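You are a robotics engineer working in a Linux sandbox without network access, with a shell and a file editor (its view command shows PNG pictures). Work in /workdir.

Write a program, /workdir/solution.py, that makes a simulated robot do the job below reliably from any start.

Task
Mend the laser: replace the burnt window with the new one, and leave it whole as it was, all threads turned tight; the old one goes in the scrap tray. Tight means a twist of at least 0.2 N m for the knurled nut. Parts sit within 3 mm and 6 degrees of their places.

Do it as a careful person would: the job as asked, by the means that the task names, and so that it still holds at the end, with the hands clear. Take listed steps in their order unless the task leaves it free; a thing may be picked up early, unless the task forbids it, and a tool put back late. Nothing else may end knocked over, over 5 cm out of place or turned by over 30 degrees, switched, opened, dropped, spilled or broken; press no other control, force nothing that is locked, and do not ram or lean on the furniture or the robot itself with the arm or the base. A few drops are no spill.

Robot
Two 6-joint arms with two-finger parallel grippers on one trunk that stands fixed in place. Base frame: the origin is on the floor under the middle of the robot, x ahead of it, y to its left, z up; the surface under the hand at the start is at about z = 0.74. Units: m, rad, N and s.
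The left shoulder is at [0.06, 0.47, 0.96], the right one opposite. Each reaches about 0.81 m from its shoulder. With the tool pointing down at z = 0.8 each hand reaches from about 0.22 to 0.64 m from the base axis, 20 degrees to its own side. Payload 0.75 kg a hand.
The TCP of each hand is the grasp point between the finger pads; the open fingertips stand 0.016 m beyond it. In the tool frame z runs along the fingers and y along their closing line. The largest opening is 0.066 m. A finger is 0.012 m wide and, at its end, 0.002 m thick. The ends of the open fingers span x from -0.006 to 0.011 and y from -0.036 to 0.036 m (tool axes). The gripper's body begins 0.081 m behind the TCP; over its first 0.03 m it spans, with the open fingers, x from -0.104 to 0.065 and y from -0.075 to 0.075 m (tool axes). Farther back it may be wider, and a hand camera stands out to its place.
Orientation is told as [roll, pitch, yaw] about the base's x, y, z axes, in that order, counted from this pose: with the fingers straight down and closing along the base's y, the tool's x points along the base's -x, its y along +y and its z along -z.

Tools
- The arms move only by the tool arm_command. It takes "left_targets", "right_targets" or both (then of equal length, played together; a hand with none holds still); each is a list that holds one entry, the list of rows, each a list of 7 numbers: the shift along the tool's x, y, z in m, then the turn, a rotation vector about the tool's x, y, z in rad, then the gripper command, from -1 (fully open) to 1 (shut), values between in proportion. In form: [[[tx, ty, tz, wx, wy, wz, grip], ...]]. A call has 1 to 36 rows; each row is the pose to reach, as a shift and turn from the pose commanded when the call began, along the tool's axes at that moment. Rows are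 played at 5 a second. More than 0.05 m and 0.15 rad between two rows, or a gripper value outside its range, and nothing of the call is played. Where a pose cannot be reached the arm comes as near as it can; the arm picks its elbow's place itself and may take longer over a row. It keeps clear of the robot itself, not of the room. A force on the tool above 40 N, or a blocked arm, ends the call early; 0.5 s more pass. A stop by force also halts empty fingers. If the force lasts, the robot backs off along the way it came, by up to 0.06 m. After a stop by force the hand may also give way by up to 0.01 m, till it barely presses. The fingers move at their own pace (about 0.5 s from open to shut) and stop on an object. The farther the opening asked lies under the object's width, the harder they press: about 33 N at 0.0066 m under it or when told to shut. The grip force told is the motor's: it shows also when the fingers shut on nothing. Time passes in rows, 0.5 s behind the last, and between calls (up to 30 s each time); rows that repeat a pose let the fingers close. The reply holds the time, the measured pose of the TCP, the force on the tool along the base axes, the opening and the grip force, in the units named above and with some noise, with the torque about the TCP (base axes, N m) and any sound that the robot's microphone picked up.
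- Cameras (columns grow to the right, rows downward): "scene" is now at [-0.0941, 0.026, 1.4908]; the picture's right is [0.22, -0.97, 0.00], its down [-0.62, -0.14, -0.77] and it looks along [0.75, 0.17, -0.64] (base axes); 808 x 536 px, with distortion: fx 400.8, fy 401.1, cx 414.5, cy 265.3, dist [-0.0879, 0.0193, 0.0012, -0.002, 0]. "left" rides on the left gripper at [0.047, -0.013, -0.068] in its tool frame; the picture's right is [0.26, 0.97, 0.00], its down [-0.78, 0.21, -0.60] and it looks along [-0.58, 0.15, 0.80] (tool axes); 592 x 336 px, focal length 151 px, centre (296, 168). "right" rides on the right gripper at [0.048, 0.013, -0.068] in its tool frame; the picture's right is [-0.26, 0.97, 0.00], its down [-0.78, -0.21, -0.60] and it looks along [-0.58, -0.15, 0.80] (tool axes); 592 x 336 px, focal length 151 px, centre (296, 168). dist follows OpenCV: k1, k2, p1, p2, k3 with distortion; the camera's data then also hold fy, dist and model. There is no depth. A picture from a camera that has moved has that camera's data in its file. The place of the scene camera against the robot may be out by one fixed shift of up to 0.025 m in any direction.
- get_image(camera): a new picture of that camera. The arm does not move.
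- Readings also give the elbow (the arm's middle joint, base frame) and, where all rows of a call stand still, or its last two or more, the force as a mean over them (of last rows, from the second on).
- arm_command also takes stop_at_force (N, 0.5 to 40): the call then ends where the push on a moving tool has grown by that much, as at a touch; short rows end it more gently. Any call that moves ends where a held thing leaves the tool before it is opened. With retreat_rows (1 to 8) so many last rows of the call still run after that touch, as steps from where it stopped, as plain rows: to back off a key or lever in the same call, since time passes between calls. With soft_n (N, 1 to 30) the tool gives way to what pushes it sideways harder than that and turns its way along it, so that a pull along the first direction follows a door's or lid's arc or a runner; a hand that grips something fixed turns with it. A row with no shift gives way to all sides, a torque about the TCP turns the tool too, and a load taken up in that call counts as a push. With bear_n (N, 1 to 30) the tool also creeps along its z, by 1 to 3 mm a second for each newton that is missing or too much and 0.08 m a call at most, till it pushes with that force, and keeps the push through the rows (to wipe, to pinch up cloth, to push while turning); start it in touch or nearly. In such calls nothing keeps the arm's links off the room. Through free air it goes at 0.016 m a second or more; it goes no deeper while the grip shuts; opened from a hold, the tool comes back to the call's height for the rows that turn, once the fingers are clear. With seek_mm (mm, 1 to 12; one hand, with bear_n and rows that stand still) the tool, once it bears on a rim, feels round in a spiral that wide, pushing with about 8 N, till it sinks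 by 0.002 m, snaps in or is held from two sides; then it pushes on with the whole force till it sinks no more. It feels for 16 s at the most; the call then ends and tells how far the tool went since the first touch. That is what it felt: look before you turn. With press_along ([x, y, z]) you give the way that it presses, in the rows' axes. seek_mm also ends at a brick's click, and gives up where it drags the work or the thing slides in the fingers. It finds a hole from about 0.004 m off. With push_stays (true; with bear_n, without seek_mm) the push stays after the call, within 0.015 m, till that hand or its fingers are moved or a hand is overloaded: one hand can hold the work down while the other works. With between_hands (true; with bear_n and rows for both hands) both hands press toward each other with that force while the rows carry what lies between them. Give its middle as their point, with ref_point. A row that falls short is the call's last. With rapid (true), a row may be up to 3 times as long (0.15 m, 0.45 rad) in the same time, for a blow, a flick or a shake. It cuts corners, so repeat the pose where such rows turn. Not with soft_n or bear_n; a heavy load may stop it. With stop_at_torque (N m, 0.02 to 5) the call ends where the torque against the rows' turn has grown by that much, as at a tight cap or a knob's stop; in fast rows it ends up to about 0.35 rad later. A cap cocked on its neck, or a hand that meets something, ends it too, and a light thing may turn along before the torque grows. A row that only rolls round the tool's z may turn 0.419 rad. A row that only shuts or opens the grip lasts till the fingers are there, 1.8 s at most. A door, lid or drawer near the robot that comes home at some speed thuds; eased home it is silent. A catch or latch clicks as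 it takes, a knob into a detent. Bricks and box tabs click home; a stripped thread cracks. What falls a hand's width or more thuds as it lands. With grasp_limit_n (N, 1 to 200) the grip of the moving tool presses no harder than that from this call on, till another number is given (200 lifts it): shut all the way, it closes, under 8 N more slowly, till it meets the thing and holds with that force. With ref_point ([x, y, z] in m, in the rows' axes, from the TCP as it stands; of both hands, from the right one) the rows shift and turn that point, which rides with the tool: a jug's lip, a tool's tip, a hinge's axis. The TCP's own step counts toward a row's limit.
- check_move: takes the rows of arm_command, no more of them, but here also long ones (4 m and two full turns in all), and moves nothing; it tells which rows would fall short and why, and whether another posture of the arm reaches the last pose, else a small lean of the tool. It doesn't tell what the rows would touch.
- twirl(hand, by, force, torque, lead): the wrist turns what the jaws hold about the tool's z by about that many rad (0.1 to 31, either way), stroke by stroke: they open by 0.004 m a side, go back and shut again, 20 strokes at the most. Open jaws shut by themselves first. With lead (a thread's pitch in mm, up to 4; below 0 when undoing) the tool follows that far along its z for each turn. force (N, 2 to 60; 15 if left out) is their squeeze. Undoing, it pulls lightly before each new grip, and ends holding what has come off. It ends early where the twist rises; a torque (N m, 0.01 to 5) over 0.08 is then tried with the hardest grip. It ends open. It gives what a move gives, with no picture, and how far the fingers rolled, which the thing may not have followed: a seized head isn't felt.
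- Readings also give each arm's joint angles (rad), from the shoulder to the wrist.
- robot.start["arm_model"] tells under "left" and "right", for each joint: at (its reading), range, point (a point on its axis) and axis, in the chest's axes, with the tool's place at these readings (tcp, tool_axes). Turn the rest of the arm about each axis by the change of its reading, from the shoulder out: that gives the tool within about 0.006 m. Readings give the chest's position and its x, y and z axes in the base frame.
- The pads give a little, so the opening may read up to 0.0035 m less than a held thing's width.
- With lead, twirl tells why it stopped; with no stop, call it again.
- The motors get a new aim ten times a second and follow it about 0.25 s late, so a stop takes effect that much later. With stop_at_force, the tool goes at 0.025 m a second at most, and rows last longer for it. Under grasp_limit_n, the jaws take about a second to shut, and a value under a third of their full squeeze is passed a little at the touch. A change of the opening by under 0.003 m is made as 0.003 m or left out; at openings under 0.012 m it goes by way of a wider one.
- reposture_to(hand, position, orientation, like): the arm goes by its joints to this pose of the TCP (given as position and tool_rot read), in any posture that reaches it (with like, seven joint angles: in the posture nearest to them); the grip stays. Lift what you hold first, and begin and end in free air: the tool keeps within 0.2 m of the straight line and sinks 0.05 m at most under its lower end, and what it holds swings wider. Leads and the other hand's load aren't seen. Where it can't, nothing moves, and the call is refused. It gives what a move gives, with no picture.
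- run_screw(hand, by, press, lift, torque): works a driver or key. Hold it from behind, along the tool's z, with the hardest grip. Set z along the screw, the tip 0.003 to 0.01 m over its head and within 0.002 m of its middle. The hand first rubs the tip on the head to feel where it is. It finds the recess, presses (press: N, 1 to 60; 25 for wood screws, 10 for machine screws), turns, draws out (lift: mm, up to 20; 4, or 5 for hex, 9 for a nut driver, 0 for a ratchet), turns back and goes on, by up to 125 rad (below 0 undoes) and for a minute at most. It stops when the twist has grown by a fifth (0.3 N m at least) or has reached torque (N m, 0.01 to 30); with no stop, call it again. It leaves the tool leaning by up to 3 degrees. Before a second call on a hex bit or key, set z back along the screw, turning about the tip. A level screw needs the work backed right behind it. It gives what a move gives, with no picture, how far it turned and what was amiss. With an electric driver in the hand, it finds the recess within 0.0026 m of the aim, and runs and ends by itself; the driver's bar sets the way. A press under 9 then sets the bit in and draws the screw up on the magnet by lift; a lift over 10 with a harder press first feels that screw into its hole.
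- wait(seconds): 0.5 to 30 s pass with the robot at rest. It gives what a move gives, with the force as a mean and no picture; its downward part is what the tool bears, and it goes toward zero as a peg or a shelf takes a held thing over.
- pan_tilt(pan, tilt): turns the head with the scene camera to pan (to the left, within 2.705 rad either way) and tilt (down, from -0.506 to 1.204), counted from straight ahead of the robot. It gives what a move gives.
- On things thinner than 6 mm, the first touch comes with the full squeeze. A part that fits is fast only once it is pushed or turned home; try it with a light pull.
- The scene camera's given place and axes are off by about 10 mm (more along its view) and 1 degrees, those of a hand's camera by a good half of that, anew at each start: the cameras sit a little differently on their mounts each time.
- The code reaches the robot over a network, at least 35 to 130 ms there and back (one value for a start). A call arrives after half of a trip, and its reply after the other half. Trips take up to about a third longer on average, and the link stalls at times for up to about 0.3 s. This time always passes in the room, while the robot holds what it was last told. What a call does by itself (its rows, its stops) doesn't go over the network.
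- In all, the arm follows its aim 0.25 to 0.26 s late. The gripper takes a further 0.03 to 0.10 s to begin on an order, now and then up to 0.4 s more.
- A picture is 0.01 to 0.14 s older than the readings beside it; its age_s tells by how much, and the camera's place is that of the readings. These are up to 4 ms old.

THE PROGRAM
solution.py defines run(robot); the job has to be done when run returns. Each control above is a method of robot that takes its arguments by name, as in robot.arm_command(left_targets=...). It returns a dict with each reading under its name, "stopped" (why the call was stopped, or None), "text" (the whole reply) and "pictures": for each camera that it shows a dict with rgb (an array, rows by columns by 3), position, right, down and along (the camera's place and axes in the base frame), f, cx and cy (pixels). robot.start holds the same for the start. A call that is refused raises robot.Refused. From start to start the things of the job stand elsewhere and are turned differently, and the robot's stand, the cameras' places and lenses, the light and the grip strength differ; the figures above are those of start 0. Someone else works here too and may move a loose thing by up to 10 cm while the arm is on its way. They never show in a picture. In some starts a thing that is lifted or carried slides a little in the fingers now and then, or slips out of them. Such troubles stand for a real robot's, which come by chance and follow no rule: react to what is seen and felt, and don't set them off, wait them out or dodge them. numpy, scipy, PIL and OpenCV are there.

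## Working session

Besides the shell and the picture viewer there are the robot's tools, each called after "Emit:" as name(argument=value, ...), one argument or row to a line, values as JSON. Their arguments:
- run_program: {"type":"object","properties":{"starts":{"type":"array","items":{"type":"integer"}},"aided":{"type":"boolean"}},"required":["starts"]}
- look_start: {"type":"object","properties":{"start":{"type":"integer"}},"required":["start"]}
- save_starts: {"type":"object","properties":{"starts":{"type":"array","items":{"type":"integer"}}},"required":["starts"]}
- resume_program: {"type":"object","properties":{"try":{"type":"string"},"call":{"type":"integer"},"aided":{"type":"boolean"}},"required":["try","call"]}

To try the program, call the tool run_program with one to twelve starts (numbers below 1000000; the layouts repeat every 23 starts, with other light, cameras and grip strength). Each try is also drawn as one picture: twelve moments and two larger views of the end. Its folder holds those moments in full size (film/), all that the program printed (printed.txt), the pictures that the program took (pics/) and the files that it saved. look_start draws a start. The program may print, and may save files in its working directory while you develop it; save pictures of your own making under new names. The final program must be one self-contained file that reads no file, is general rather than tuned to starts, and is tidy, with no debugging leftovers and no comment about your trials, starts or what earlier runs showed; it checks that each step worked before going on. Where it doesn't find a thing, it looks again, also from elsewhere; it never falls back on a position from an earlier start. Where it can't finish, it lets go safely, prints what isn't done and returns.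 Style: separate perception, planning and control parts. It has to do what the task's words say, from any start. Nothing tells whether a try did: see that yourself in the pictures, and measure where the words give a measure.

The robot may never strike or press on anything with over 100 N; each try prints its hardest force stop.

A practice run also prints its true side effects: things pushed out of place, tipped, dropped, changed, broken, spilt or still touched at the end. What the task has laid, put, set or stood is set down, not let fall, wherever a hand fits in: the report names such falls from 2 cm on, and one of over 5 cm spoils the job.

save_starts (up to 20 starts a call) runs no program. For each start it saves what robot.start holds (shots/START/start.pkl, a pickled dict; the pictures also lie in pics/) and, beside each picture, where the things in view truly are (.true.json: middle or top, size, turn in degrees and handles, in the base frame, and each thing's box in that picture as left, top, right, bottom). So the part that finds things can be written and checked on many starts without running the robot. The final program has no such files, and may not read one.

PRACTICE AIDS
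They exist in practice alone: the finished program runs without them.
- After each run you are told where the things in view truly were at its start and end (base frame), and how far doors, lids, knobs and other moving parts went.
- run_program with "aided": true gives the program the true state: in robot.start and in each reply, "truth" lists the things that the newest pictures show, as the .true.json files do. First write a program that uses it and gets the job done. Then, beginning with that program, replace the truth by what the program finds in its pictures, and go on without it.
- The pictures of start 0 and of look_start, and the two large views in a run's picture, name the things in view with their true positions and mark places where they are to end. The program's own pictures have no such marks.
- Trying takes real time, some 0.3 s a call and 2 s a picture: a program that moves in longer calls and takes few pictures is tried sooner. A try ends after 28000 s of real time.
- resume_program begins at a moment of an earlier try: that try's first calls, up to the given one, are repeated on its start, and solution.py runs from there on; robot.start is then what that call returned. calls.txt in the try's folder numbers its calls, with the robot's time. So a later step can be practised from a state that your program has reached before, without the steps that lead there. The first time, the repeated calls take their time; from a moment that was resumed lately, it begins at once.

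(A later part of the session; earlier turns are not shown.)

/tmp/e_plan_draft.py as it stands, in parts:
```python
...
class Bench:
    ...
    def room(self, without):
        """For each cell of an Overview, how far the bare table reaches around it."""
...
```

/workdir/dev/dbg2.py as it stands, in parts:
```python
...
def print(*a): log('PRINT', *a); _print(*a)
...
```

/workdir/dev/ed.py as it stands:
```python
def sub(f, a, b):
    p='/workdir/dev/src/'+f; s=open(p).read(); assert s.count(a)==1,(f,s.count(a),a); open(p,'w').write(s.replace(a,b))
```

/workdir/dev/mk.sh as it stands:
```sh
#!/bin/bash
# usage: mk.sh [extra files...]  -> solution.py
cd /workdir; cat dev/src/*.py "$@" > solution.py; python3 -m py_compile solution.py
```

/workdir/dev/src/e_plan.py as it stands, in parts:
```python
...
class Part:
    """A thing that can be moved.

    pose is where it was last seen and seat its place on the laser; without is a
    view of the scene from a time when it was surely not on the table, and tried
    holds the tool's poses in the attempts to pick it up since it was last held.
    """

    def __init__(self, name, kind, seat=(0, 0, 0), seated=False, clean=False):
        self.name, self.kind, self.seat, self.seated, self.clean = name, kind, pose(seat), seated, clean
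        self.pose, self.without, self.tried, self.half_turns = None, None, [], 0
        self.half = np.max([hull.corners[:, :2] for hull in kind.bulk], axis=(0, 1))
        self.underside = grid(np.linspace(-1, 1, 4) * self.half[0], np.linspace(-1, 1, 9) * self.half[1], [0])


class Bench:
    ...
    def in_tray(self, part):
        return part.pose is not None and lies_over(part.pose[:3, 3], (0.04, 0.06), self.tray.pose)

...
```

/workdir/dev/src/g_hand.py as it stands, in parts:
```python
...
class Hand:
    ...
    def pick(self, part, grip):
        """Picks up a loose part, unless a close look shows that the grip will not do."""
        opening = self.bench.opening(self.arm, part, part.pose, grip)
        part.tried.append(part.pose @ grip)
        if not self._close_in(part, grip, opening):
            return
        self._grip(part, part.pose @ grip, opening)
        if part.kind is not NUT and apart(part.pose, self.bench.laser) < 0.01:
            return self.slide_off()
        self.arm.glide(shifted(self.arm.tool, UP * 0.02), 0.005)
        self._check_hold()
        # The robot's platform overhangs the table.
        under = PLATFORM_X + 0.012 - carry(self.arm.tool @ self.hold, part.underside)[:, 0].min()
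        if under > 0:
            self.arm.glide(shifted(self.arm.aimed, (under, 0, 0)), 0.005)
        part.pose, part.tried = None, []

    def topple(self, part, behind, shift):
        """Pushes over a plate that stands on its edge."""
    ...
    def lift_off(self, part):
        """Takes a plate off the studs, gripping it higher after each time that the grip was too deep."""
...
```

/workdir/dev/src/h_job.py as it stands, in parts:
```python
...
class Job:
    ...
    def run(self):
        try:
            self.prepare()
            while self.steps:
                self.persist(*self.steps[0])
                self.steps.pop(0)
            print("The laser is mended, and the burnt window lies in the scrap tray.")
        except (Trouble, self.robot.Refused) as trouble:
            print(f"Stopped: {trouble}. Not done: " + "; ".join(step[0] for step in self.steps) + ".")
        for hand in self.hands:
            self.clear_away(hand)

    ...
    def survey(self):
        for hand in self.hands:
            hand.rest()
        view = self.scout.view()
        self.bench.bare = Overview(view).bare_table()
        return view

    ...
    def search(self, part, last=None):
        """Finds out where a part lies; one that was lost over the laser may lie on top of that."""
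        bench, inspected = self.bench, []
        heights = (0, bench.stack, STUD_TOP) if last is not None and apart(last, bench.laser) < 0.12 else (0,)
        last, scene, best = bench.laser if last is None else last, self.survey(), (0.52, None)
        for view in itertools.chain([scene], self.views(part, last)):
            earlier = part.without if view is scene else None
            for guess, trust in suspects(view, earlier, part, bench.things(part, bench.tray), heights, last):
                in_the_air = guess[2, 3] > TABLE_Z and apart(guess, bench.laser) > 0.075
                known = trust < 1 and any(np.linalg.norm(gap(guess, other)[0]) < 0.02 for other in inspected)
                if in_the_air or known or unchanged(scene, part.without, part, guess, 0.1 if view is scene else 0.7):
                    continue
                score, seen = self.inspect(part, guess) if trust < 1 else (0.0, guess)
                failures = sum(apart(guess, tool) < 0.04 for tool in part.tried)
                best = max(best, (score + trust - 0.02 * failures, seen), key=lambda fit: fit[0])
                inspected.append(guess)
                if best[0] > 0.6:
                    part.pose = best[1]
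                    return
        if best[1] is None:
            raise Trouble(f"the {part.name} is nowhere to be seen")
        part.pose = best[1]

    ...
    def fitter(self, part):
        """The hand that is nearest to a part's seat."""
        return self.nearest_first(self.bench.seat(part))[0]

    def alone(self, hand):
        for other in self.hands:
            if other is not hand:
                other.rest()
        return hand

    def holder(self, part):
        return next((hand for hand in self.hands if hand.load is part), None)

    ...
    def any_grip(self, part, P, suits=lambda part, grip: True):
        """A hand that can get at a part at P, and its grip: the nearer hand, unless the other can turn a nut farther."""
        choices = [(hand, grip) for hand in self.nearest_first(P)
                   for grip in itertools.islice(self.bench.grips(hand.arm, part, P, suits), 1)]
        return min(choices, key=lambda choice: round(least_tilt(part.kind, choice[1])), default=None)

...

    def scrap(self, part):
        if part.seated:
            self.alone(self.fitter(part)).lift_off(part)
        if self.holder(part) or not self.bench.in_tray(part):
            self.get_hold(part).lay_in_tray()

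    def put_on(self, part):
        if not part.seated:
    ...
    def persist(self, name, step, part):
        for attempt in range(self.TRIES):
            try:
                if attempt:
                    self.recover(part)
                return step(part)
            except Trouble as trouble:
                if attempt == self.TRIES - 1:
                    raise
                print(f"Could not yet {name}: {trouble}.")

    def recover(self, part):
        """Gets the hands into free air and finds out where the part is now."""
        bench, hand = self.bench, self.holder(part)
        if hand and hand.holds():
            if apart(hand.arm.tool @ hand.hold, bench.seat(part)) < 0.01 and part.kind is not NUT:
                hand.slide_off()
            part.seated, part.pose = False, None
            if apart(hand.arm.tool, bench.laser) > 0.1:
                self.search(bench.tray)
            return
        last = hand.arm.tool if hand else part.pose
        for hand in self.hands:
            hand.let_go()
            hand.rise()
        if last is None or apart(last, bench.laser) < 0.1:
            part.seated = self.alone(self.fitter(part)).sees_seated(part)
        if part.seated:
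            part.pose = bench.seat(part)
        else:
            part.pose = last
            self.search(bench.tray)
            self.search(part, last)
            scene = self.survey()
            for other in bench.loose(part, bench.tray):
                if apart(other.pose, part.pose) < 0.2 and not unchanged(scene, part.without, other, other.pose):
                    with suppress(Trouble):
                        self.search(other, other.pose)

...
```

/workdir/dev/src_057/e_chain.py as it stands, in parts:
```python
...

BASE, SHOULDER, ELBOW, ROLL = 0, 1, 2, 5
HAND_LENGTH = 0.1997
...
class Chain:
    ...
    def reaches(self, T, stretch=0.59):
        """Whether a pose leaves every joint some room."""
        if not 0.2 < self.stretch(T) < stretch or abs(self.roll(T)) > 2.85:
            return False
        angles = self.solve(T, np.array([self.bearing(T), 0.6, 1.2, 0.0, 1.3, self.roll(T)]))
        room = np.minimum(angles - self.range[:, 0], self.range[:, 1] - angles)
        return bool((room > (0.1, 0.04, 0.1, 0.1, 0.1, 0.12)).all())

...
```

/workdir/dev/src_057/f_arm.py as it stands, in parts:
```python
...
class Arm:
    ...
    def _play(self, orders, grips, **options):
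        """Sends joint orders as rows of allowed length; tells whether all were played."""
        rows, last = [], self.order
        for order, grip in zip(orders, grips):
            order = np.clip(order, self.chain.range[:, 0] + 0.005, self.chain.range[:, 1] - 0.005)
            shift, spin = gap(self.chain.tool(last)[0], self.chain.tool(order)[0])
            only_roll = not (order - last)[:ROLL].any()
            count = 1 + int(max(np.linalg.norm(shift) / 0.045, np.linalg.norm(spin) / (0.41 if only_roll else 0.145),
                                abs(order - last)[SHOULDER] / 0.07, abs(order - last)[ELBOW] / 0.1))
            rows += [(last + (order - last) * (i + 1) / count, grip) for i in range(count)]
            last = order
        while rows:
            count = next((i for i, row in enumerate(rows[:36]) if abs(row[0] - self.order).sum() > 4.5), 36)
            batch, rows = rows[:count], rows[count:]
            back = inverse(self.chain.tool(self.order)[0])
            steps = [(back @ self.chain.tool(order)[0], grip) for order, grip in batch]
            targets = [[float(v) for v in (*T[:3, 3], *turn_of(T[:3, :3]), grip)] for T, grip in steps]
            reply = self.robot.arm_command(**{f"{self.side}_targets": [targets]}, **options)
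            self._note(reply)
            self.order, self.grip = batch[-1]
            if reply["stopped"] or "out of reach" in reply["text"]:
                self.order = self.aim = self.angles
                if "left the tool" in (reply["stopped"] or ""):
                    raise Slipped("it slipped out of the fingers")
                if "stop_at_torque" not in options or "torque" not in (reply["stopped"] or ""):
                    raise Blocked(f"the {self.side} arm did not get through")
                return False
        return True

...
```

View /tmp/a.png

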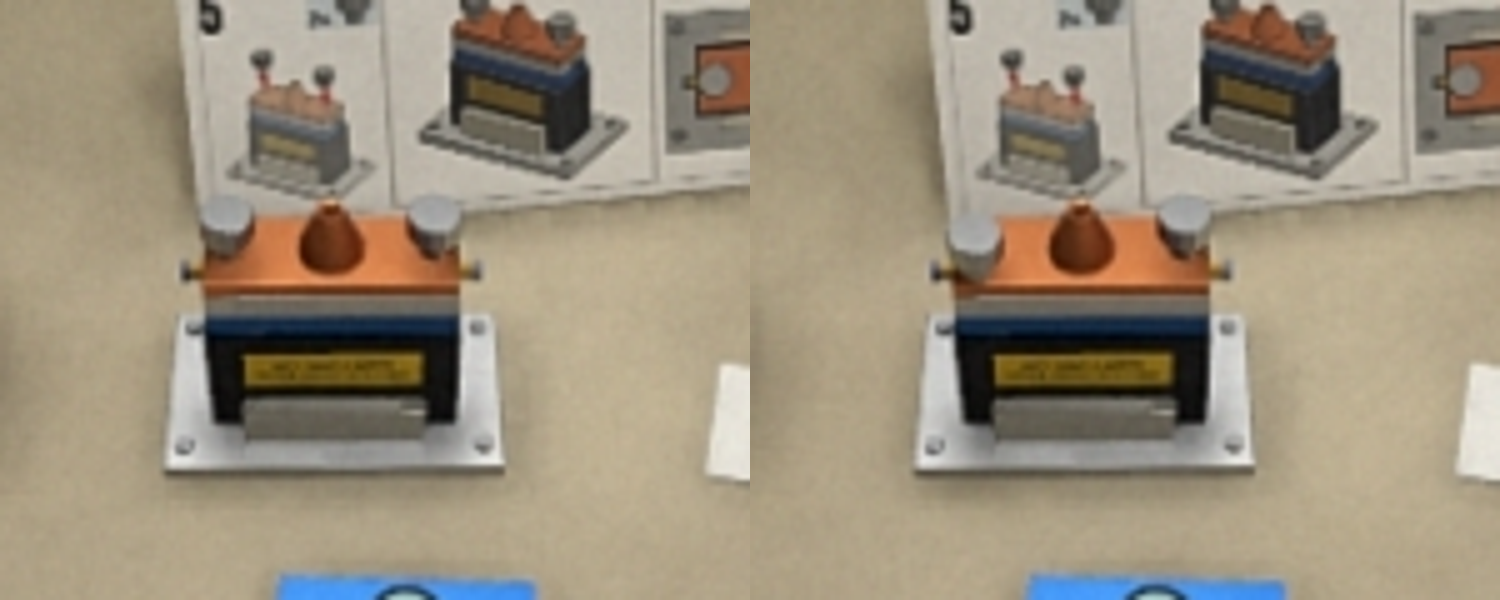

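```bash
cd /workdir; cat dev/t_nut.py | head -50; python3 dev/t_nut.py 1 60 2>&1 | tail -8; cat > /tmp/e.py <<'E'
exec(open('/workdir/dev/ed.py').read())
sub('e_chain.py', 'BASE, SHOULDER, ELBOW, ROLL = 0, 1, 2, 5', 'SHOULDER, ELBOW, PITCH, ROLL = 1, 2, 4, 5')
sub('e_chain.py', '''"""Whether a pose leaves every joint some room."""''', '''"""Whether a pose leaves every joint some room, and the wrist bent the usual way."""''')
sub('e_chain.py', '''return bool((room > (0.1, 0.04, 0.1, 0.1, 0.1, 0.12)).all())''', '''return bool((room > (0.1, 0.04, 0.1, 0.1, 0.1, 0.12)).all() and angles[PITCH] > 0.25)''')
sub('f_arm.py', "enumerate(rows[:36]) if abs(row[0] - self.order).sum() > 4.5), 36)", "enumerate(rows[:36]) if i and abs(row[0] - self.order).sum() > 4.5), 36)")
sub('h_job.py', '''self.survey(), (0.52, None)''', '''self.survey(), (0.5, None)''')
sub('h_job.py', '''                best = max(best, (score + trust - 0.02 * failures, seen), key=lambda fit: fit[0])
                inspected.append(guess)
                if best[0] > 0.6:
                    part.pose = best[1]
                    return
''', '''                best = max(best, (score + trust - 0.03 * failures, seen), key=lambda fit: fit[0])
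                inspected.append(guess)
                if best[0] > 0.72:
                    break
            if best[0] > 0.6:
                break
''')
E
python3 /tmp/e.py; grep -n "BASE\b" dev/src/*.py; python3 dev/t_nut.py 1 60 2>&1 | tail -8
```

```text
import sys; sys.path.insert(0,'/workdir')
from solution import *
import pickle, time
class R: start=pickle.load(open('/workdir/shots/0/start.pkl','rb'))
exec(open('/workdir/dev/rl.py').read().split("def pic(")[0].split("np.set_printoptions")[0].replace("exec(src)",""))
d={}; exec(open('/workdir/runs/047_start316/state10_255.py').read(),d); st=pickle.loads(zlib.decompress(base64.b64decode(d['STATE'])))
j=Job(R); b=j.bench; b.place_laser(st['laser']); b.bare=np.unpackbits(st['bare'])[:190*420].reshape(190,420).astype(bool)
for p,v in zip(b.parts,st['parts']): p.pose,p.seated,p.half_turns=v
nut=b.nuts[1]; nut.seated=False
def lay(self,spot): self.load.pose=settled(spot); self.load=None; LOG.append(f'{tilt_of(spot)/DEG:.0f}')
Hand.lay=lay
rng=np.random.default_rng(int(sys.argv[1])); A=attitudes(NUT)
for k in range(int(sys.argv[2])):
    x,y=rng.uniform(0.19,0.6),rng.uniform(-0.45,0.45); a=A[rng.choice([1,1,1,1,1,1,1,1]+list(range(26)))]
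    P=level_pose((x,y,0.74),rng.uniform(0,6))@a
    if clearance(b.solids(nut),carry(P,NUT_CORNERS))<0: continue
    nut.pose=P; LOG=[]; t=time.time()
    try:
        for _ in range(5):
            if j.is_ready(nut): break
            c=j.any_grip(nut,nut.pose)
            if not c: raise Trouble('no grip')
            T=nut.pose@c[1]; LOG.append(f'{c[0].arm.side[0]}{np.degrees(np.arctan2(T[2,0],-T[2,2])):+.0f}'+'e'*int(by_ends(c[1])))
            c[0].load,c[0].hold=nut,squared(inverse(c[1])); nut.pose=None
            try: j.park(c[0])
            finally: c[0].load=None
        else: LOG.append('LOOP')
    except Trouble as e: LOG.append(str(e).upper())
    print(f'{x:.2f} {y:+.2f} t{tilt_of(P)/DEG:3.0f}',' '.join(LOG),f'{time.time()-t:.1f}s',flush=True)
Traceback (most recent call last):
  File "/workdir/dev/t_nut.py", line 29, in <module>
    print(f'{x:.2f} {y:+.2f} t{tilt_of(P)/DEG:3.0f}',' '.join(LOG),f'{time.time()-t:.1f}s',flush=True)
    ~~~~~^^^^^^^^^^^^^^^^^^^^^^^^^^^^^^^^^^^^^^^^^^^^^^^^^^^^^^^^^^^^^^^^^^^^^^^^^^^^^^^^^^^^^^^^^^^^^
TypeError: print() got an unexpected keyword argument 'flush'
Traceback (most recent call last):
  File "/workdir/dev/t_nut.py", line 29, in <module>
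    print(f'{x:.2f} {y:+.2f} t{tilt_of(P)/DEG:3.0f}',' '.join(LOG),f'{time.time()-t:.1f}s',flush=True)
    ~~~~~^^^^^^^^^^^^^^^^^^^^^^^^^^^^^^^^^^^^^^^^^^^^^^^^^^^^^^^^^^^^^^^^^^^^^^^^^^^^^^^^^^^^^^^^^^^^^
TypeError: print() got an unexpected keyword argument 'flush'
```

```bash
cd /workdir; cat dev/src_057/*.py > solution.py; python3 dev/t_nut.py 1 80 > /tmp/n0.txt 2>&1; dev/mk.sh; python3 dev/t_nut.py 1 80 > /tmp/n1.txt 2>&1; paste <(cut -c1-60 /tmp/n0.txt) <(cut -c16-70 /tmp/n1.txt) | column -t -s$'\t' | awk '{print}' | head -80
```

```text
bash: column: command not found
```

```bash
cd /workdir; python3 - <<'E'
a=open('/tmp/n0.txt').read().split('\n'); b=open('/tmp/n1.txt').read().split('\n')
n=0
for x,y in zip(a,b):
    x0,y0=x.rsplit(' ',1)[0],y.rsplit(' ',1)[0]
    if x0!=y0 or any(w in y for w in ('NO ','LOOP')): print(x0.ljust(60),'|',y0[16:])
print(len(a))
E
```

```text
0.25 -0.02 t 65 NO GRIP                                      | NO GRIP
0.23 -0.27 t 65 NO GRIP                                      | NO GRIP
0.34 -0.02 t 90 l+36 7                                       | l-46 7
0.22 +0.42 t 65 NO GRIP                                      | NO GRIP
0.46 +0.10 t180 NO GRIP                                      | NO GRIP
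69
```

```bash
cd /workdir; dev/mk.sh dev/dbg.py runs/060_start390/state11_184.py dev/dbg2.py
```

```text
(no output)
```

Emit:
resume_program(
  try="060_start390",
  call=184,
)

```text
start 390: the program ran to its end; ended at 1605 s after 710 calls; force stops 0; side effects: none; picture: runs/061_start390/film.png
truly, at the start (base frame, m): new window middle [0.438, -0.294, 0.75], turned 135.0 degrees; air jet block middle [0.443, 0.01, 0.84], turned -90.0 degrees; copper nozzle middle [0.443, 0.01, 0.865], turned -90.0 degrees; knurled nut middle [0.443, 0.058, 0.868], turned -90.0 degrees; knurled nut middle [0.443, -0.038, 0.868], turned -90.0 degrees; burnt window middle [0.443, 0.01, 0.826], turned -90.0 degrees; scrap tray top [0.448, 0.28, 0.744], turned -90.0 degrees; clean pad middle [0.409, -0.257, 0.742], turned -104.0 degrees; scrap tray middle [0.448, 0.28, 0.755], turned -90.0 degrees; leaflet middle [0.674, -0.11, 0.873], turned -83.0 degrees
truly, at the end (base frame, m): new window middle [0.444, 0.009, 0.826], turned 90.0 degrees; air jet block middle [0.444, 0.009, 0.84], turned -90.0 degrees; copper nozzle middle [0.444, 0.009, 0.865], turned -90.0 degrees; knurled nut middle [0.443, 0.058, 0.868], turned 152.0 degrees; knurled nut middle [0.443, -0.038, 0.868], turned 29.0 degrees; burnt window middle [0.45, 0.28, 0.75], turned -89.0 degrees; scrap tray top [0.448, 0.28, 0.744], turned -90.0 degrees; clean pad middle [0.409, -0.257, 0.742], turned -104.0 degrees; scrap tray middle [0.448, 0.28, 0.755], turned -90.0 degrees
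Could not yet take off the left nut: resumed.
Could not yet put on the nozzle: only one of its holes takes a stud.
The laser is mended, and the burnt window lies in the scrap tray.
```

```bash
cd /workdir; echo "DROP.update(kinds=['nozzle', 'block', 'window'], left=2, rate=0.004)" > dev/dbg8.py; dev/mk.sh dev/dbg.py dev/dbg2.py dev/dbg3.py dev/dbg8.py
```

```text
(no output)
```

Emit:
run_program(
  starts=[401,402,403,404,405,406,407,408,409,410,411,412],
)

```text
start 401: the program ran to its end; ended at 1405 s after 787 calls; force stops 0; side effects: none; picture: runs/062_start401/film.png
truly, at the start (base frame, m): new window middle [0.327, -0.259, 0.75], turned -55.0 degrees; air jet block middle [0.443, 0.01, 0.84], turned -90.0 degrees; copper nozzle middle [0.443, 0.01, 0.865], turned -90.0 degrees; knurled nut middle [0.443, 0.058, 0.868], turned -90.0 degrees; knurled nut middle [0.443, -0.038, 0.868], turned -90.0 degrees; burnt window middle [0.443, 0.01, 0.826], turned -90.0 degrees; scrap tray top [0.448, 0.28, 0.744], turned -90.0 degrees; clean pad middle [0.356, -0.203, 0.742], turned -103.0 degrees; scrap tray middle [0.448, 0.28, 0.755], turned -90.0 degrees; leaflet middle [0.749, 0.096, 0.873], turned -75.0 degrees
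truly, at the end (base frame, m): new window middle [0.443, 0.009, 0.826], turned -90.0 degrees; air jet block middle [0.444, 0.01, 0.84], turned -90.0 degrees; copper nozzle middle [0.444, 0.01, 0.865], turned -90.0 degrees; knurled nut middle [0.443, 0.058, 0.868], turned 27.0 degrees; knurled nut middle [0.443, -0.038, 0.868], turned 26.0 degrees; burnt window middle [0.45, 0.281, 0.75], turned -90.0 degrees; scrap tray top [0.448, 0.28, 0.744], turned -90.0 degrees; scrap tray middle [0.448, 0.28, 0.755], turned -90.0 degrees; clean pad middle [0.356, -0.203, 0.742], turned -103.0 degrees
Could not yet put on the air jet block: dropped for practice, caught.
Could not yet put on the air jet block: dropped for practice, caught.
The laser is mended, and the burnt window lies in the scrap tray.

start 402: the program ran to its end; ended at 1701 s after 880 calls; force stops 1, the hardest at 40 N; side effects: none; picture: runs/062_start402/film.png
truly, at the start (base frame, m): new window middle [0.389, -0.183, 0.75], turned -59.0 degrees; air jet block middle [0.443, 0.01, 0.84], turned -90.0 degrees; copper nozzle middle [0.443, 0.01, 0.865], turned -90.0 degrees; knurled nut middle [0.443, 0.058, 0.868], turned -90.0 degrees; knurled nut middle [0.443, -0.038, 0.868], turned -90.0 degrees; burnt window middle [0.443, 0.01, 0.826], turned -90.0 degrees; scrap tray top [0.448, 0.28, 0.744], turned -90.0 degrees; clean pad middle [0.333, -0.21, 0.742], turned -111.0 degrees; scrap tray middle [0.448, 0.28, 0.755], turned -90.0 degrees; leaflet middle [0.745, -0.094, 0.873], turned -83.0 degrees
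truly, at the end (base frame, m): new window middle [0.443, 0.009, 0.826], turned -90.0 degrees; air jet block middle [0.443, 0.011, 0.84], turned -90.0 degrees; copper nozzle middle [0.443, 0.009, 0.865], turned -90.0 degrees; knurled nut middle [0.443, 0.058, 0.868], turned 13.0 degrees; knurled nut middle [0.443, -0.038, 0.868], turned 29.0 degrees; burnt window middle [0.453, 0.279, 0.75], turned -91.0 degrees; scrap tray top [0.448, 0.28, 0.744], turned -90.0 degrees; scrap tray middle [0.448, 0.28, 0.755], turned -90.0 degrees; clean pad middle [0.333, -0.21, 0.742], turned -111.0 degrees
Could not yet put on the new window: dropped for practice.
Could not yet put on the air jet block: it slipped out of the fingers.
The laser is mended, and the burnt window lies in the scrap tray.

start 403: the program ran to its end; ended at 1851 s after 1021 calls; force stops 0; side effects: none; picture: runs/062_start403/film.png
truly, at the start (base frame, m): new window middle [0.542, -0.178, 0.75], turned -111.0 degrees; air jet block middle [0.443, 0.01, 0.84], turned -90.0 degrees; copper nozzle middle [0.443, 0.01, 0.865], turned -90.0 degrees; knurled nut middle [0.443, 0.058, 0.868], turned -90.0 degrees; knurled nut middle [0.443, -0.038, 0.868], turned -90.0 degrees; burnt window middle [0.443, 0.01, 0.826], turned -90.0 degrees; scrap tray top [0.448, 0.28, 0.744], turned -90.0 degrees; scrap tray middle [0.448, 0.28, 0.755], turned -90.0 degrees; clean pad middle [0.533, -0.239, 0.742], turned -77.0 degrees
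truly, at the end (base frame, m): new window middle [0.443, 0.01, 0.826], turned -91.0 degrees; air jet block middle [0.443, 0.01, 0.84], turned -90.0 degrees; copper nozzle middle [0.444, 0.009, 0.865], turned 90.0 degrees; knurled nut middle [0.443, 0.058, 0.868], turned -88.0 degrees; knurled nut middle [0.443, -0.038, 0.868], turned 30.0 degrees; burnt window middle [0.451, 0.281, 0.75], turned -90.0 degrees; scrap tray top [0.448, 0.28, 0.744], turned -90.0 degrees; scrap tray middle [0.448, 0.28, 0.755], turned -90.0 degrees; clean pad middle [0.533, -0.239, 0.742], turned -77.0 degrees
Could not yet take off the nozzle: dropped for practice.
Could not yet put the burnt window into the scrap tray: it slipped out of the fingers.
Could not yet put on the new window: the new window is not where it was.
Could not yet put on the new window: dropped for practice.
The laser is mended, and the burnt window lies in the scrap tray.

start 404: the program ran to its end; ended at 1366 s after 799 calls; force stops 0; side effects: none; picture: runs/062_start404/film.png
truly, at the start (base frame, m): new window middle [0.403, -0.287, 0.75], turned 90.0 degrees; air jet block middle [0.443, 0.01, 0.84], turned -90.0 degrees; copper nozzle middle [0.443, 0.01, 0.865], turned -90.0 degrees; knurled nut middle [0.443, 0.058, 0.868], turned -90.0 degrees; knurled nut middle [0.443, -0.038, 0.868], turned -90.0 degrees; burnt window middle [0.443, 0.01, 0.826], turned -90.0 degrees; scrap tray top [0.448, 0.28, 0.744], turned -90.0 degrees; clean pad middle [0.362, -0.259, 0.742], turned -77.0 degrees; scrap tray middle [0.448, 0.28, 0.755], turned -90.0 degrees; leaflet middle [0.697, -0.018, 0.873], turned -74.0 degrees
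truly, at the end (base frame, m): new window middle [0.442, 0.01, 0.826], turned 90.0 degrees; air jet block middle [0.444, 0.009, 0.84], turned -90.0 degrees; copper nozzle middle [0.444, 0.009, 0.865], turned -90.0 degrees; knurled nut middle [0.443, 0.058, 0.868], turned -167.0 degrees; knurled nut middle [0.443, -0.038, 0.868], turned -120.0 degrees; burnt window middle [0.452, 0.278, 0.75], turned -90.0 degrees; scrap tray top [0.448, 0.28, 0.744], turned -90.0 degrees; clean pad middle [0.362, -0.259, 0.742], turned -77.0 degrees; scrap tray middle [0.448, 0.28, 0.755], turned -90.0 degrees
Could not yet take off the nozzle: the fingers catch the air jet block as well.
The laser is mended, and the burnt window lies in the scrap tray.

start 405: the program ran to its end; ended at 1592 s after 918 calls; force stops 0; side effects: none; picture: runs/062_start405/film.png
truly, at the start (base frame, m): new window middle [0.549, -0.061, 0.749], turned -98.0 degrees; air jet block middle [0.493, 0.11, 0.84], turned -90.0 degrees; copper nozzle middle [0.493, 0.11, 0.865], turned -90.0 degrees; knurled nut middle [0.493, 0.158, 0.868], turned -90.0 degrees; knurled nut middle [0.493, 0.062, 0.868], turned -90.0 degrees; burnt window middle [0.493, 0.11, 0.826], turned -90.0 degrees; scrap tray top [0.498, 0.38, 0.744], turned -90.0 degrees; clean pad middle [0.488, -0.13, 0.742], turned -92.0 degrees; scrap tray middle [0.498, 0.38, 0.755], turned -90.0 degrees
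truly, at the end (base frame, m): new window middle [0.494, 0.109, 0.826], turned -90.0 degrees; air jet block middle [0.494, 0.109, 0.84], turned -90.0 degrees; copper nozzle middle [0.494, 0.109, 0.865], turned -90.0 degrees; knurled nut middle [0.493, 0.158, 0.868], turned 34.0 degrees; knurled nut middle [0.493, 0.062, 0.868], turned 57.0 degrees; burnt window middle [0.499, 0.382, 0.75], turned -90.0 degrees; scrap tray top [0.498, 0.38, 0.744], turned -90.0 degrees; scrap tray middle [0.498, 0.38, 0.755], turned -90.0 degrees
Could not yet lay the new window ready: dropped for practice.
Could not yet put on the new window: dropped for practice.
The laser is mended, and the burnt window lies in the scrap tray.

start 406: the program ran to its end; ended at 1502 s after 824 calls; force stops 0; side effects: none; picture: runs/062_start406/film.png
truly, at the start (base frame, m): new window middle [0.423, -0.187, 0.749], turned 14.0 degrees; air jet block middle [0.443, 0.01, 0.84], turned -90.0 degrees; copper nozzle middle [0.443, 0.01, 0.865], turned -90.0 degrees; knurled nut middle [0.443, 0.058, 0.868], turned -90.0 degrees; knurled nut middle [0.443, -0.038, 0.868], turned -90.0 degrees; burnt window middle [0.443, 0.01, 0.826], turned -90.0 degrees; scrap tray top [0.448, 0.28, 0.744], turned -90.0 degrees; clean pad middle [0.394, -0.285, 0.742], turned -125.0 degrees; scrap tray middle [0.448, 0.28, 0.755], turned -90.0 degrees; leaflet middle [0.698, -0.043, 0.873], turned -80.0 degrees
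truly, at the end (base frame, m): new window middle [0.444, 0.009, 0.826], turned 90.0 degrees; air jet block middle [0.444, 0.009, 0.84], turned -90.0 degrees; copper nozzle middle [0.444, 0.01, 0.865], turned -90.0 degrees; knurled nut middle [0.443, 0.058, 0.868], turned 27.0 degrees; knurled nut middle [0.443, -0.038, 0.868], turned 7.0 degrees; burnt window middle [0.451, 0.278, 0.75], turned 90.0 degrees; scrap tray top [0.448, 0.28, 0.744], turned -90.0 degrees; clean pad middle [0.394, -0.285, 0.742], turned -125.0 degrees; scrap tray middle [0.448, 0.28, 0.755], turned -90.0 degrees
Could not yet put the burnt window into the scrap tray: dropped for practice.
Could not yet put the burnt window into the scrap tray: dropped for practice.
The laser is mended, and the burnt window lies in the scrap tray.

start 407: the program ran to its end; ended at 1498 s after 814 calls; force stops 0; side effects: head burnt was dropped, not set down; picture: runs/062_start407/film.png
truly, at the start (base frame, m): new window middle [0.306, -0.217, 0.746], turned -38.0 degrees; air jet block middle [0.443, 0.01, 0.84], turned -90.0 degrees; copper nozzle middle [0.443, 0.01, 0.865], turned -90.0 degrees; knurled nut middle [0.443, 0.058, 0.868], turned -90.0 degrees; knurled nut middle [0.443, -0.038, 0.868], turned -90.0 degrees; burnt window middle [0.443, 0.01, 0.826], turned -90.0 degrees; scrap tray top [0.448, 0.28, 0.744], turned -90.0 degrees; clean pad middle [0.428, -0.24, 0.742], turned -90.0 degrees; scrap tray middle [0.448, 0.28, 0.755], turned -90.0 degrees
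truly, at the end (base frame, m): new window middle [0.444, 0.009, 0.826], turned -90.0 degrees; air jet block middle [0.444, 0.009, 0.84], turned -90.0 degrees; copper nozzle middle [0.444, 0.009, 0.865], turned -90.0 degrees; knurled nut middle [0.443, 0.058, 0.868], turned 27.0 degrees; knurled nut middle [0.443, -0.038, 0.868], turned 12.0 degrees; burnt window middle [0.452, 0.273, 0.75], turned -87.0 degrees; scrap tray top [0.448, 0.28, 0.744], turned -90.0 degrees; scrap tray middle [0.448, 0.28, 0.755], turned -90.0 degrees; clean pad middle [0.428, -0.24, 0.742], turned -90.0 degrees
Could not yet put the burnt window into the scrap tray: dropped for practice.
The laser is mended, and the burnt window lies in the scrap tray.

start 408: the program ran to its end; ended at 2107 s after 1056 calls; force stops 0; side effects: none; picture: runs/062_start408/film.png
truly, at the start (base frame, m): new window middle [0.321, -0.063, 0.75], turned 114.0 degrees; air jet block middle [0.443, 0.01, 0.84], turned -90.0 degrees; copper nozzle middle [0.443, 0.01, 0.865], turned -90.0 degrees; knurled nut middle [0.443, 0.058, 0.868], turned -90.0 degrees; knurled nut middle [0.443, -0.038, 0.868], turned -90.0 degrees; burnt window middle [0.443, 0.01, 0.826], turned -90.0 degrees; scrap tray top [0.448, 0.28, 0.744], turned -90.0 degrees; clean pad middle [0.321, -0.112, 0.742], turned -89.0 degrees; scrap tray middle [0.448, 0.28, 0.755], turned -90.0 degrees
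truly, at the end (base frame, m): new window middle [0.443, 0.009, 0.826], turned 90.0 degrees; air jet block middle [0.442, 0.01, 0.84], turned -90.0 degrees; copper nozzle middle [0.443, 0.009, 0.865], turned -90.0 degrees; knurled nut middle [0.443, 0.058, 0.868], turned -51.0 degrees; knurled nut middle [0.443, -0.038, 0.868], turned 33.0 degrees; burnt window middle [0.456, 0.275, 0.75], turned 91.0 degrees; scrap tray top [0.456, 0.279, 0.744], turned -90.0 degrees; scrap tray middle [0.456, 0.279, 0.755], turned -90.0 degrees; clean pad middle [0.321, -0.112, 0.742], turned -89.0 degrees
Could not yet put the burnt window into the scrap tray: it slipped out of the fingers.
Could not yet put on the air jet block: dropped for practice.
Could not yet put on the nozzle: dropped for practice.
Could not yet screw the left nut tight: the left nut is not where it was.
The laser is mended, and the burnt window lies in the scrap tray.

start 409: the program ran to its end; ended at 1352 s after 765 calls; force stops 0; side effects: none; picture: runs/062_start409/film.png
truly, at the start (base frame, m): new window middle [0.302, -0.156, 0.746], turned -136.0 degrees; air jet block middle [0.443, 0.01, 0.84], turned -90.0 degrees; copper nozzle middle [0.443, 0.01, 0.865], turned -90.0 degrees; knurled nut middle [0.443, 0.058, 0.868], turned -90.0 degrees; knurled nut middle [0.443, -0.038, 0.868], turned -90.0 degrees; burnt window middle [0.443, 0.01, 0.826], turned -90.0 degrees; scrap tray top [0.448, 0.28, 0.744], turned -90.0 degrees; clean pad middle [0.428, -0.24, 0.742], turned -90.0 degrees; scrap tray middle [0.448, 0.28, 0.755], turned -90.0 degrees
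truly, at the end (base frame, m): new window middle [0.443, 0.009, 0.826], turned 90.0 degrees; air jet block middle [0.444, 0.009, 0.84], turned -90.0 degrees; copper nozzle middle [0.443, 0.009, 0.865], turned -90.0 degrees; knurled nut middle [0.443, 0.058, 0.868], turned 27.0 degrees; knurled nut middle [0.443, -0.038, 0.868], turned 29.0 degrees; burnt window middle [0.451, 0.278, 0.75], turned -90.0 degrees; scrap tray top [0.448, 0.28, 0.744], turned -90.0 degrees; scrap tray middle [0.448, 0.28, 0.755], turned -90.0 degrees; clean pad middle [0.428, -0.24, 0.742], turned -90.0 degrees
Could not yet lay the new window ready: dropped for practice.
Could not yet take off the air jet block: dropped for practice.
Could not yet put on the nozzle: it slipped out of the fingers.
The laser is mended, and the burnt window lies in the scrap tray.

start 410: the program ran to its end; ended at 1372 s after 776 calls; force stops 0; side effects: none; picture: runs/062_start410/film.png
truly, at the start (base frame, m): new window middle [0.292, -0.016, 0.746], turned -58.0 degrees; air jet block middle [0.443, 0.01, 0.84], turned -90.0 degrees; copper nozzle middle [0.443, 0.01, 0.865], turned -90.0 degrees; knurled nut middle [0.443, 0.058, 0.868], turned -90.0 degrees; knurled nut middle [0.443, -0.038, 0.868], turned -90.0 degrees; burnt window middle [0.443, 0.01, 0.826], turned -90.0 degrees; scrap tray top [0.448, 0.28, 0.744], turned -90.0 degrees; scrap tray middle [0.448, 0.28, 0.755], turned -90.0 degrees; clean pad middle [0.428, -0.24, 0.742], turned -90.0 degrees
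truly, at the end (base frame, m): new window middle [0.444, 0.009, 0.826], turned 90.0 degrees; air jet block middle [0.444, 0.009, 0.84], turned -90.0 degrees; copper nozzle middle [0.444, 0.009, 0.865], turned -90.0 degrees; knurled nut middle [0.443, 0.058, 0.868], turned 31.0 degrees; knurled nut middle [0.443, -0.038, 0.868], turned 33.0 degrees; burnt window middle [0.451, 0.278, 0.75], turned -90.0 degrees; scrap tray top [0.448, 0.28, 0.744], turned -90.0 degrees; scrap tray middle [0.448, 0.28, 0.755], turned -90.0 degrees; clean pad middle [0.428, -0.24, 0.742], turned -90.0 degrees
Could not yet take off the nozzle: dropped for practice.
Could not yet put on the new window: dropped for practice.
The laser is mended, and the burnt window lies in the scrap tray.

start 411: the program ran to its end; ended at 1176 s after 649 calls; force stops 0; side effects: none; picture: runs/062_start411/film.png
truly, at the start (base frame, m): new window middle [0.312, -0.013, 0.746], turned -138.0 degrees; air jet block middle [0.443, 0.11, 0.84], turned -90.0 degrees; copper nozzle middle [0.443, 0.11, 0.865], turned -90.0 degrees; knurled nut middle [0.443, 0.158, 0.868], turned -90.0 degrees; knurled nut middle [0.443, 0.062, 0.868], turned -90.0 degrees; burnt window middle [0.443, 0.11, 0.826], turned -90.0 degrees; scrap tray top [0.448, 0.38, 0.744], turned -90.0 degrees; scrap tray middle [0.448, 0.38, 0.755], turned -90.0 degrees; clean pad middle [0.428, -0.14, 0.742], turned -90.0 degrees
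truly, at the end (base frame, m): new window middle [0.442, 0.109, 0.826], turned 90.0 degrees; air jet block middle [0.444, 0.109, 0.84], turned -90.0 degrees; copper nozzle middle [0.444, 0.109, 0.865], turned -90.0 degrees; knurled nut middle [0.443, 0.158, 0.868], turned 27.0 degrees; knurled nut middle [0.443, 0.062, 0.868], turned 23.0 degrees; burnt window middle [0.451, 0.382, 0.75], turned -90.0 degrees; scrap tray top [0.448, 0.38, 0.744], turned -90.0 degrees; scrap tray middle [0.448, 0.38, 0.755], turned -90.0 degrees; clean pad middle [0.428, -0.14, 0.742], turned -90.0 degrees
Could not yet take off the air jet block: dropped for practice.
Could not yet put on the new window: dropped for practice.
Could not yet put on the nozzle: it slipped out of the fingers.
The laser is mended, and the burnt window lies in the scrap tray.

start 412: the program ran to its end; ended at 1304 s after 757 calls; force stops 2, the hardest at 40 N; side effects: none; picture: runs/062_start412/film.png
truly, at the start (base frame, m): new window middle [0.333, -0.001, 0.75], turned -123.0 degrees; air jet block middle [0.493, 0.11, 0.84], turned -90.0 degrees; copper nozzle middle [0.493, 0.11, 0.865], turned -90.0 degrees; knurled nut middle [0.493, 0.158, 0.868], turned -90.0 degrees; knurled nut middle [0.493, 0.062, 0.868], turned -90.0 degrees; burnt window middle [0.493, 0.11, 0.826], turned -90.0 degrees; scrap tray top [0.498, 0.38, 0.744], turned -90.0 degrees; clean pad middle [0.337, -0.055, 0.742], turned -94.0 degrees; scrap tray middle [0.498, 0.38, 0.755], turned -90.0 degrees
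truly, at the end (base frame, m): new window middle [0.494, 0.109, 0.826], turned -90.0 degrees; air jet block middle [0.494, 0.109, 0.84], turned -90.0 degrees; copper nozzle middle [0.494, 0.109, 0.865], turned -90.0 degrees; knurled nut middle [0.493, 0.158, 0.868], turned 26.0 degrees; knurled nut middle [0.493, 0.062, 0.868], turned 21.0 degrees; burnt window middle [0.5, 0.38, 0.75], turned -91.0 degrees; scrap tray top [0.498, 0.38, 0.744], turned -90.0 degrees; scrap tray middle [0.498, 0.38, 0.755], turned -90.0 degrees
Could not yet put on the new window: dropped for practice.
The laser is mended, and the burnt window lies in the scrap tray.
```

```bash
cd /workdir; for s in 402 412; do grep -n -i -B7 -A5 "force on\|by force\|above 40" runs/062_start$s/log.txt | cut -c1-230 | head -44; echo; done; grep -n -i -B7 -A5 "force on\|by force\|above 40" runs/058_start384/log.txt | cut -c1-230 | head -30
```

```text
329-#234 t453 arm r 2r [ 0. -0.  0.] g-0.15  p[442.7 -38.  892.6] r[  0.6   0.4 132.3] F[-14.1 -14.8  -5.4] T[ 12. -25.   1.] w38.1 gf0.0  
330-#235 t455 arm r 8r [ 0.2 -0.2 -0. ] g-0.15  p[442.7 -36.9 893.5] r[ -0.3  -0.3 -44.5] F[9.3 8.7 3. ] T[-23.  13.   2.] w38.1 gf0.0  
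331-#236 t456 arm r 1r [-1.2  0.1  1.4] g-0.15  p[442.8 -36.5 891.6] r[ -0.2  -0.2 -45.1] F[12.6 13.8  3.9] T[-30.  13.   1.] w38.1 gf0.1  
332-#237 t457 arm r 1r [-0.7 -0.4  1.1] g-0.15  p[443.3 -37.8 888.1] r[ -0.5  -0.5 -45.4] F[14.9 15.7  3.1] T[-15.  24.  -1.] w38.1 gf0.1  
333-  settle True 2 [-0.8 -0.   0.8] [0.2 0.  0. ] st 0.594
334-#238 t458 arm r 2r [0. 0. 0.] g1.00  p[443.1 -38.  888.1] r[ -0.6  -0.5 -45.4] F[-14.5 -17.6  -2.1] T[ 30. -40.  -4.] w24.1 gf33.1  
335-#239 t460 arm r 8r [ 0.2 -0.1 -0. ] g1.00  p[443.2 -38.1 888.6] r[  0.6   0.6 131.3] F[-2.1 -1.7 -0.4] T[-10. -17.  -6.] w24.1 gf32.6  
336:#240 t462 arm r 6r [-1.  -0.2 -8.9] g1.00  p[443.  -38.1 888.8] r[  0.8   0.6 132.2] F[15.7 18.1  7.7] T[-38.  23.  -1.] w24.1 gf33.3 stopped in row 5 (right hand): the force on the tool passed its limit at 40 N (the readings 
337-#241 t464 arm r 5r [ -1.9  -1.2 -17.1] g1.00  p[442.9 -38.2 888.8] r[  0.4   0.5 132.2] F[24.2 25.8  1.1] T[-50.  24.  -3.] w24.1 gf32.7  
338-  free False 2
339-#242 t465 arm r 2r [-0.  0. -0.] g-0.15  p[442.7 -38.  889.2] r[  0.3   0.5 132.2] F[11.  11.3 -2.1] T[  9. -15.   2.] w38.1 gf0.0  
340-#243 t467 arm r 8r [ 0.2 -0.2 -0. ] g-0.15  p[442.2 -37.3 890.7] r[ -0.3  -0.2 -44.6] F[ 9.8 10.6 -2.7] T[13. -2.  2.] w38.1 gf0.1  
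341-  settle True 0 [ 0.3 -0.5 -1.8] [-0.2 -0.  -0.8] st 0.593

289-#211 t383 arm l 8r [ 0.2  0.1 -0. ] g-0.15  p[491.9  64.5 887.2] r[   2.8   -1.2 -131.6] F[ 17.1 -16.4   3. ] T[23. 30.  4.] w38.3 gf0.0  
290-#212 t383 arm l 1r [-0.9  0.1 -2.8] g-0.15  p[492.2  64.8 886.9] r[   2.8   -1.  -132.3] F[ 14.1 -13.   -0.8] T[-7. 12.  5.] w38.3 gf0.2  
291-#213 t384 arm l 1r [ 1.3  0.2 -0.9] g-0.15  p[492.2  64.9 887. ] r[   2.8   -1.  -132.3] F[ 5.9 -5.6 -2.8] T[-21. -13.   1.] w38.3 gf0.1  
292-#214 t385 arm l 1r [-1.3  0.2 -1. ] g-0.15  p[492.   65.2 889.8] r[   2.7   -1.  -132.3] F[-11.3  10.5  -5.5] T[-30. -23.   0.] w38.3 gf0.1  
293-  settle True 3 [ 0.7 -0.8  0.7] [-0.4 -0.3 -0.2] st 0.597
294-#215 t386 arm l 2r [0. 0. 0.] g1.00  p[492.8  64.5 890.2] r[   2.9   -1.1 -132.6] F[-22.4  21.5  -7.6] T[-22. -17.  -4.] w24.5 gf33.0  
295-#216 t388 arm l 8r [ 0.2  0.1 -0. ] g1.00  p[492.9  64.4 891.3] r[-2.9  0.8 44.2] F[ 13.3 -12.2   3.7] T[73. 78. -6.] w24.5 gf33.0  
296:#217 t389 arm l 5r [ 0.1 -0.7 -7.7] g1.00  p[492.8  64.4 891.5] r[-2.6  0.9 45.3] F[-21.1  19.7  -4.1] T[-21. -26.   0.] w24.5 gf33.2 stopped in row 4 (left hand): the force on the tool passed its limit at 40 N (the readings a
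297:#218 t391 arm l 5r [ -0.1  -5.  -20.8] g1.00  p[492.8  64.4 891.6] r[-2.8  0.9 44.9] F[-21.3  20.4  -2.8] T[-27. -24.  -5.] w24.5 gf32.8 stopped in row 4 (left hand): the force on the tool passed its limit at 40 N (the reading
298-  free False 2
299-#219 t392 arm l 2r [-0.  0.  0.] g-0.15  p[492.7  64.5 895. ] r[-2.8  0.9 44.9] F[-16.5  16.4  -3.3] T[-19. -31.   1.] w38.3 gf0.1  
300-#220 t394 arm l 8r [ 0.2  0.1 -0. ] g-0.15  p[491.9  65.1 886.2] r[   2.2   -1.1 -132.1] F[-10.6   9.2  -4.1] T[-24. -22.   1.] w38.3 gf0.0  
301-#221 t396 arm l 5r [ -0.1   5.1 -19.9] g-0.15  p[495.2  62.5 904.1] r[   5.    -1.1 -132.5] F[ 18.5 -16.8   2.3] T[29. 21. -1.] w38.3 gf0.1  
302-#222 t397 arm l 4r [-0.  -2.1  4.9] g-0.15  p[494.4  63.4 903.3] r[   4.5   -1.  -132.5] F[ 11.9 -11.3   3.2] T[23. 18.  4.] w38.3 gf0.1  

1236-#774 t1309 arm r 2r [ 0. -0.  0.] g1.00  p[447.3 -44.  885.6] r[  2.2   0.9 136.4] F[-13.4 -14.9  -1.3] T[  2. -27.  -5.] w24.2 gf33.2  
1237-#775 t1312 arm r 16r [ 0.2  0.1 -0. ] g1.00 {'stop_at_torque': 0.15} p[443.1 -40.1 885.4] r[ -2.4  -0.1 -40.2] F[-21.3 -19.8  -6.5] T[ 52. -24.   3.] w24.2 gf32.8  
1238-#776 t1314 arm r 2r [0. 0. 0.] g-0.15  p[447.3 -43.4 883. ] r[ -2.2  -0.5 -41. ] F[15.9 17.4  0.9] T[-18.  28.   1.] w38.2 gf0.0  
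1239-#777 t1316 arm r 8r [ 0.2  0.1 -0. ] g-0.15  p[447.8 -44.5 884.2] r[  2.3   0.9 135.6] F[-3.7 -4.1 -3.5] T[ 28. -14.   4.] w38.2 gf0.0  
1240-#778 t1317 arm r 1r [-2.1 -1.   3.4] g-0.15  p[448.7 -43.2 884.5] r[  1.9   0.8 136.2] F[ 0.3  0.5 -0.9] T[-14.  -3.  -2.] w38.2 gf0.0  
1241-  settle True 1 [-0.6  0.6  0.1] [0.2 0.1 0.2] st 0.597
1242-#779 t1318 arm r 2r [-0. -0.  0.] g1.00  p[448.  -44.1 884.3] r[  2.3   0.8 136.4] F[-16.2 -17.6  -1. ] T[ 31. -43.  -4.] w24.2 gf32.5  
1243:#780 t1322 arm r 16r [ 0.2  0.1 -0. ] g1.00 {'stop_at_torque': 0.15} p[442.8 -44.3 884. ] r[-0.6  3.2 42.6] F[12.7 14.4  8. ] T[-12. -14.  -6.] w24.2 gf32.7 stopped in row 11 (right hand): the force on the tool passed its lim
1244-!! TROUBLE in tighten: the right arm did not get through
1245-PRINT Could not yet screw the right nut tight: the right arm did not get through.
1246-#781 t1322 arm l 1r [ 0. -0.  0.] g-0.52  p[ 279.3  421.  1053.8] r[-1.5 -5.8  1.2] F[-0.1  0.8  0.3] T[ 1.  0. -3.] w50.1 gf0.1  
1247--- RECOVER state02_781
1248-#782 t1323 arm l 2r [ 0. -0.  0.] g-1.00  p[ 279.3  421.1 1053.9] r[-1.5 -5.8  1.2] F[-2.   1.7 -1.8] T[-10. -14.   2.] w66.0 gf0.1  
```

```bash
cd /workdir; cat > /tmp/e.py <<'E'
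exec(open('/workdir/dev/ed.py').read())
sub('e_plan.py', '''    pose is where it was last seen and seat its place on the laser; without is a
    view of the scene from a time when it was surely not on the table, and tried
    holds the tool's poses in the attempts to pick it up since it was last held.
''', '''    pose is where it was last seen and seat its place on the laser; without is a
    view of the scene from a time when it was surely not on the table. tried
    holds the tool's poses in the attempts to pick it up since it was last held,
    and fell tells whether it left the hand by accident then.
''')
sub('e_plan.py', '''        self.pose, self.without, self.tried, self.half_turns = None, None, [], 0
''', '''        self.pose, self.without, self.tried, self.fell, self.half_turns = None, None, [], False, 0
''')
sub('g_hand.py', '''        part.pose, part.tried = None, []

    def topple''', '''        part.pose, part.tried, part.fell = None, [], False

    def topple''')
sub('h_job.py', '''    def scrap(self, part):
        if part.seated:
            self.alone(self.fitter(part)).lift_off(part)
        if self.holder(part) or not self.bench.in_tray(part):
''', '''    def scrap(self, part):
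        """Lays a part in the tray. One that has fallen into it is laid down anew, if the fingers fit in."""
        if part.seated:
            part.fell = False
            self.alone(self.fitter(part)).lift_off(part)
        if self.holder(part) or not self.bench.in_tray(part) or part.fell and len(part.tried) < 3 and self.any_grip(part, part.pose):
''')
sub('h_job.py', '''        last = hand.arm.tool if hand else part.pose
''', '''        last, part.fell = (hand.arm.tool, True) if hand else (part.pose, part.fell)
''')
sub('h_job.py', '''            except Trouble as trouble:
                if attempt == self.TRIES - 1:''', '''            except (Trouble, self.robot.Refused) as trouble:
                if attempt == self.TRIES - 1:''')
E
python3 /tmp/e.py; grep -h "^  twist" runs/0{55,56,58,60,62}_start*/log.txt | awk '{print $2, $4}' | sort | uniq -c | tr '\n' ';'; ls runs/062_start407/state*; W=150 dev/ev.sh 062_start407 | grep -A12 "DROP"
```

```text
      1 False 0.21;      1 False 0.22;      1 False 0.23;      1 False 0.29;      1 False 0.30;      1 True 0.33;     14 True 0.43;     18 True 0.44;     15 True 0.45;     19 True 0.46;     17 True 0.47;      9 True 0.48;      3 True 0.49;      4 True 0.50;      3 True 0.51;      1 True 0.55;runs/062_start407/state01_800.py
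runs/062_start407/state02_662.py
runs/062_start407/state03_566.py
runs/062_start407/state04_526.py
runs/062_start407/state05_468.py
runs/062_start407/state06_419.py
runs/062_start407/state07_350.py
runs/062_start407/state07_376.py
runs/062_start407/state08_316.py
runs/062_start407/state09_280.py
runs/062_start407/state10_171.py
runs/062_start407/state11_77.py
runs/062_start407/state12_49.py
538:-- DROP burnt window at [444.4 266.4 807.8]
541:!! TROUBLE in lay_in_tray: dropped for practice
544:-- RECOVER state07_376
557:= search burnt window [451.1 262.5 740. ] [0. 0. 4.6] []
564:= search air jet block [320.1 140. 740. ] [0. 0. 1.7] []
569:= search nozzle [320.1 311.3 740. ] [0. 0. 2.2] []
676:= inspect [321. -147. 740.] [0. 0. 0.] -> 0.00 None []
768:= inspect [426. 417. 740.] [0. 0. 0.] -> 0.82 [444.2 431.2 742.1] [0.1 -0.5 -0. ] []
769:= search left nut [444.2 431.2 742.1] [0.1 -0.5 -0. ] []
771:== STEP put on the new window t=812 real=671
779: found [300.5 -28. 740.3] [-1. 0.1 -2.1] []
784: found [300.4 -26.2 740.1] [-1. -0.1 -2.3] []
789: grip 43.2 [0.4 -0.3 -0.2] 3
```

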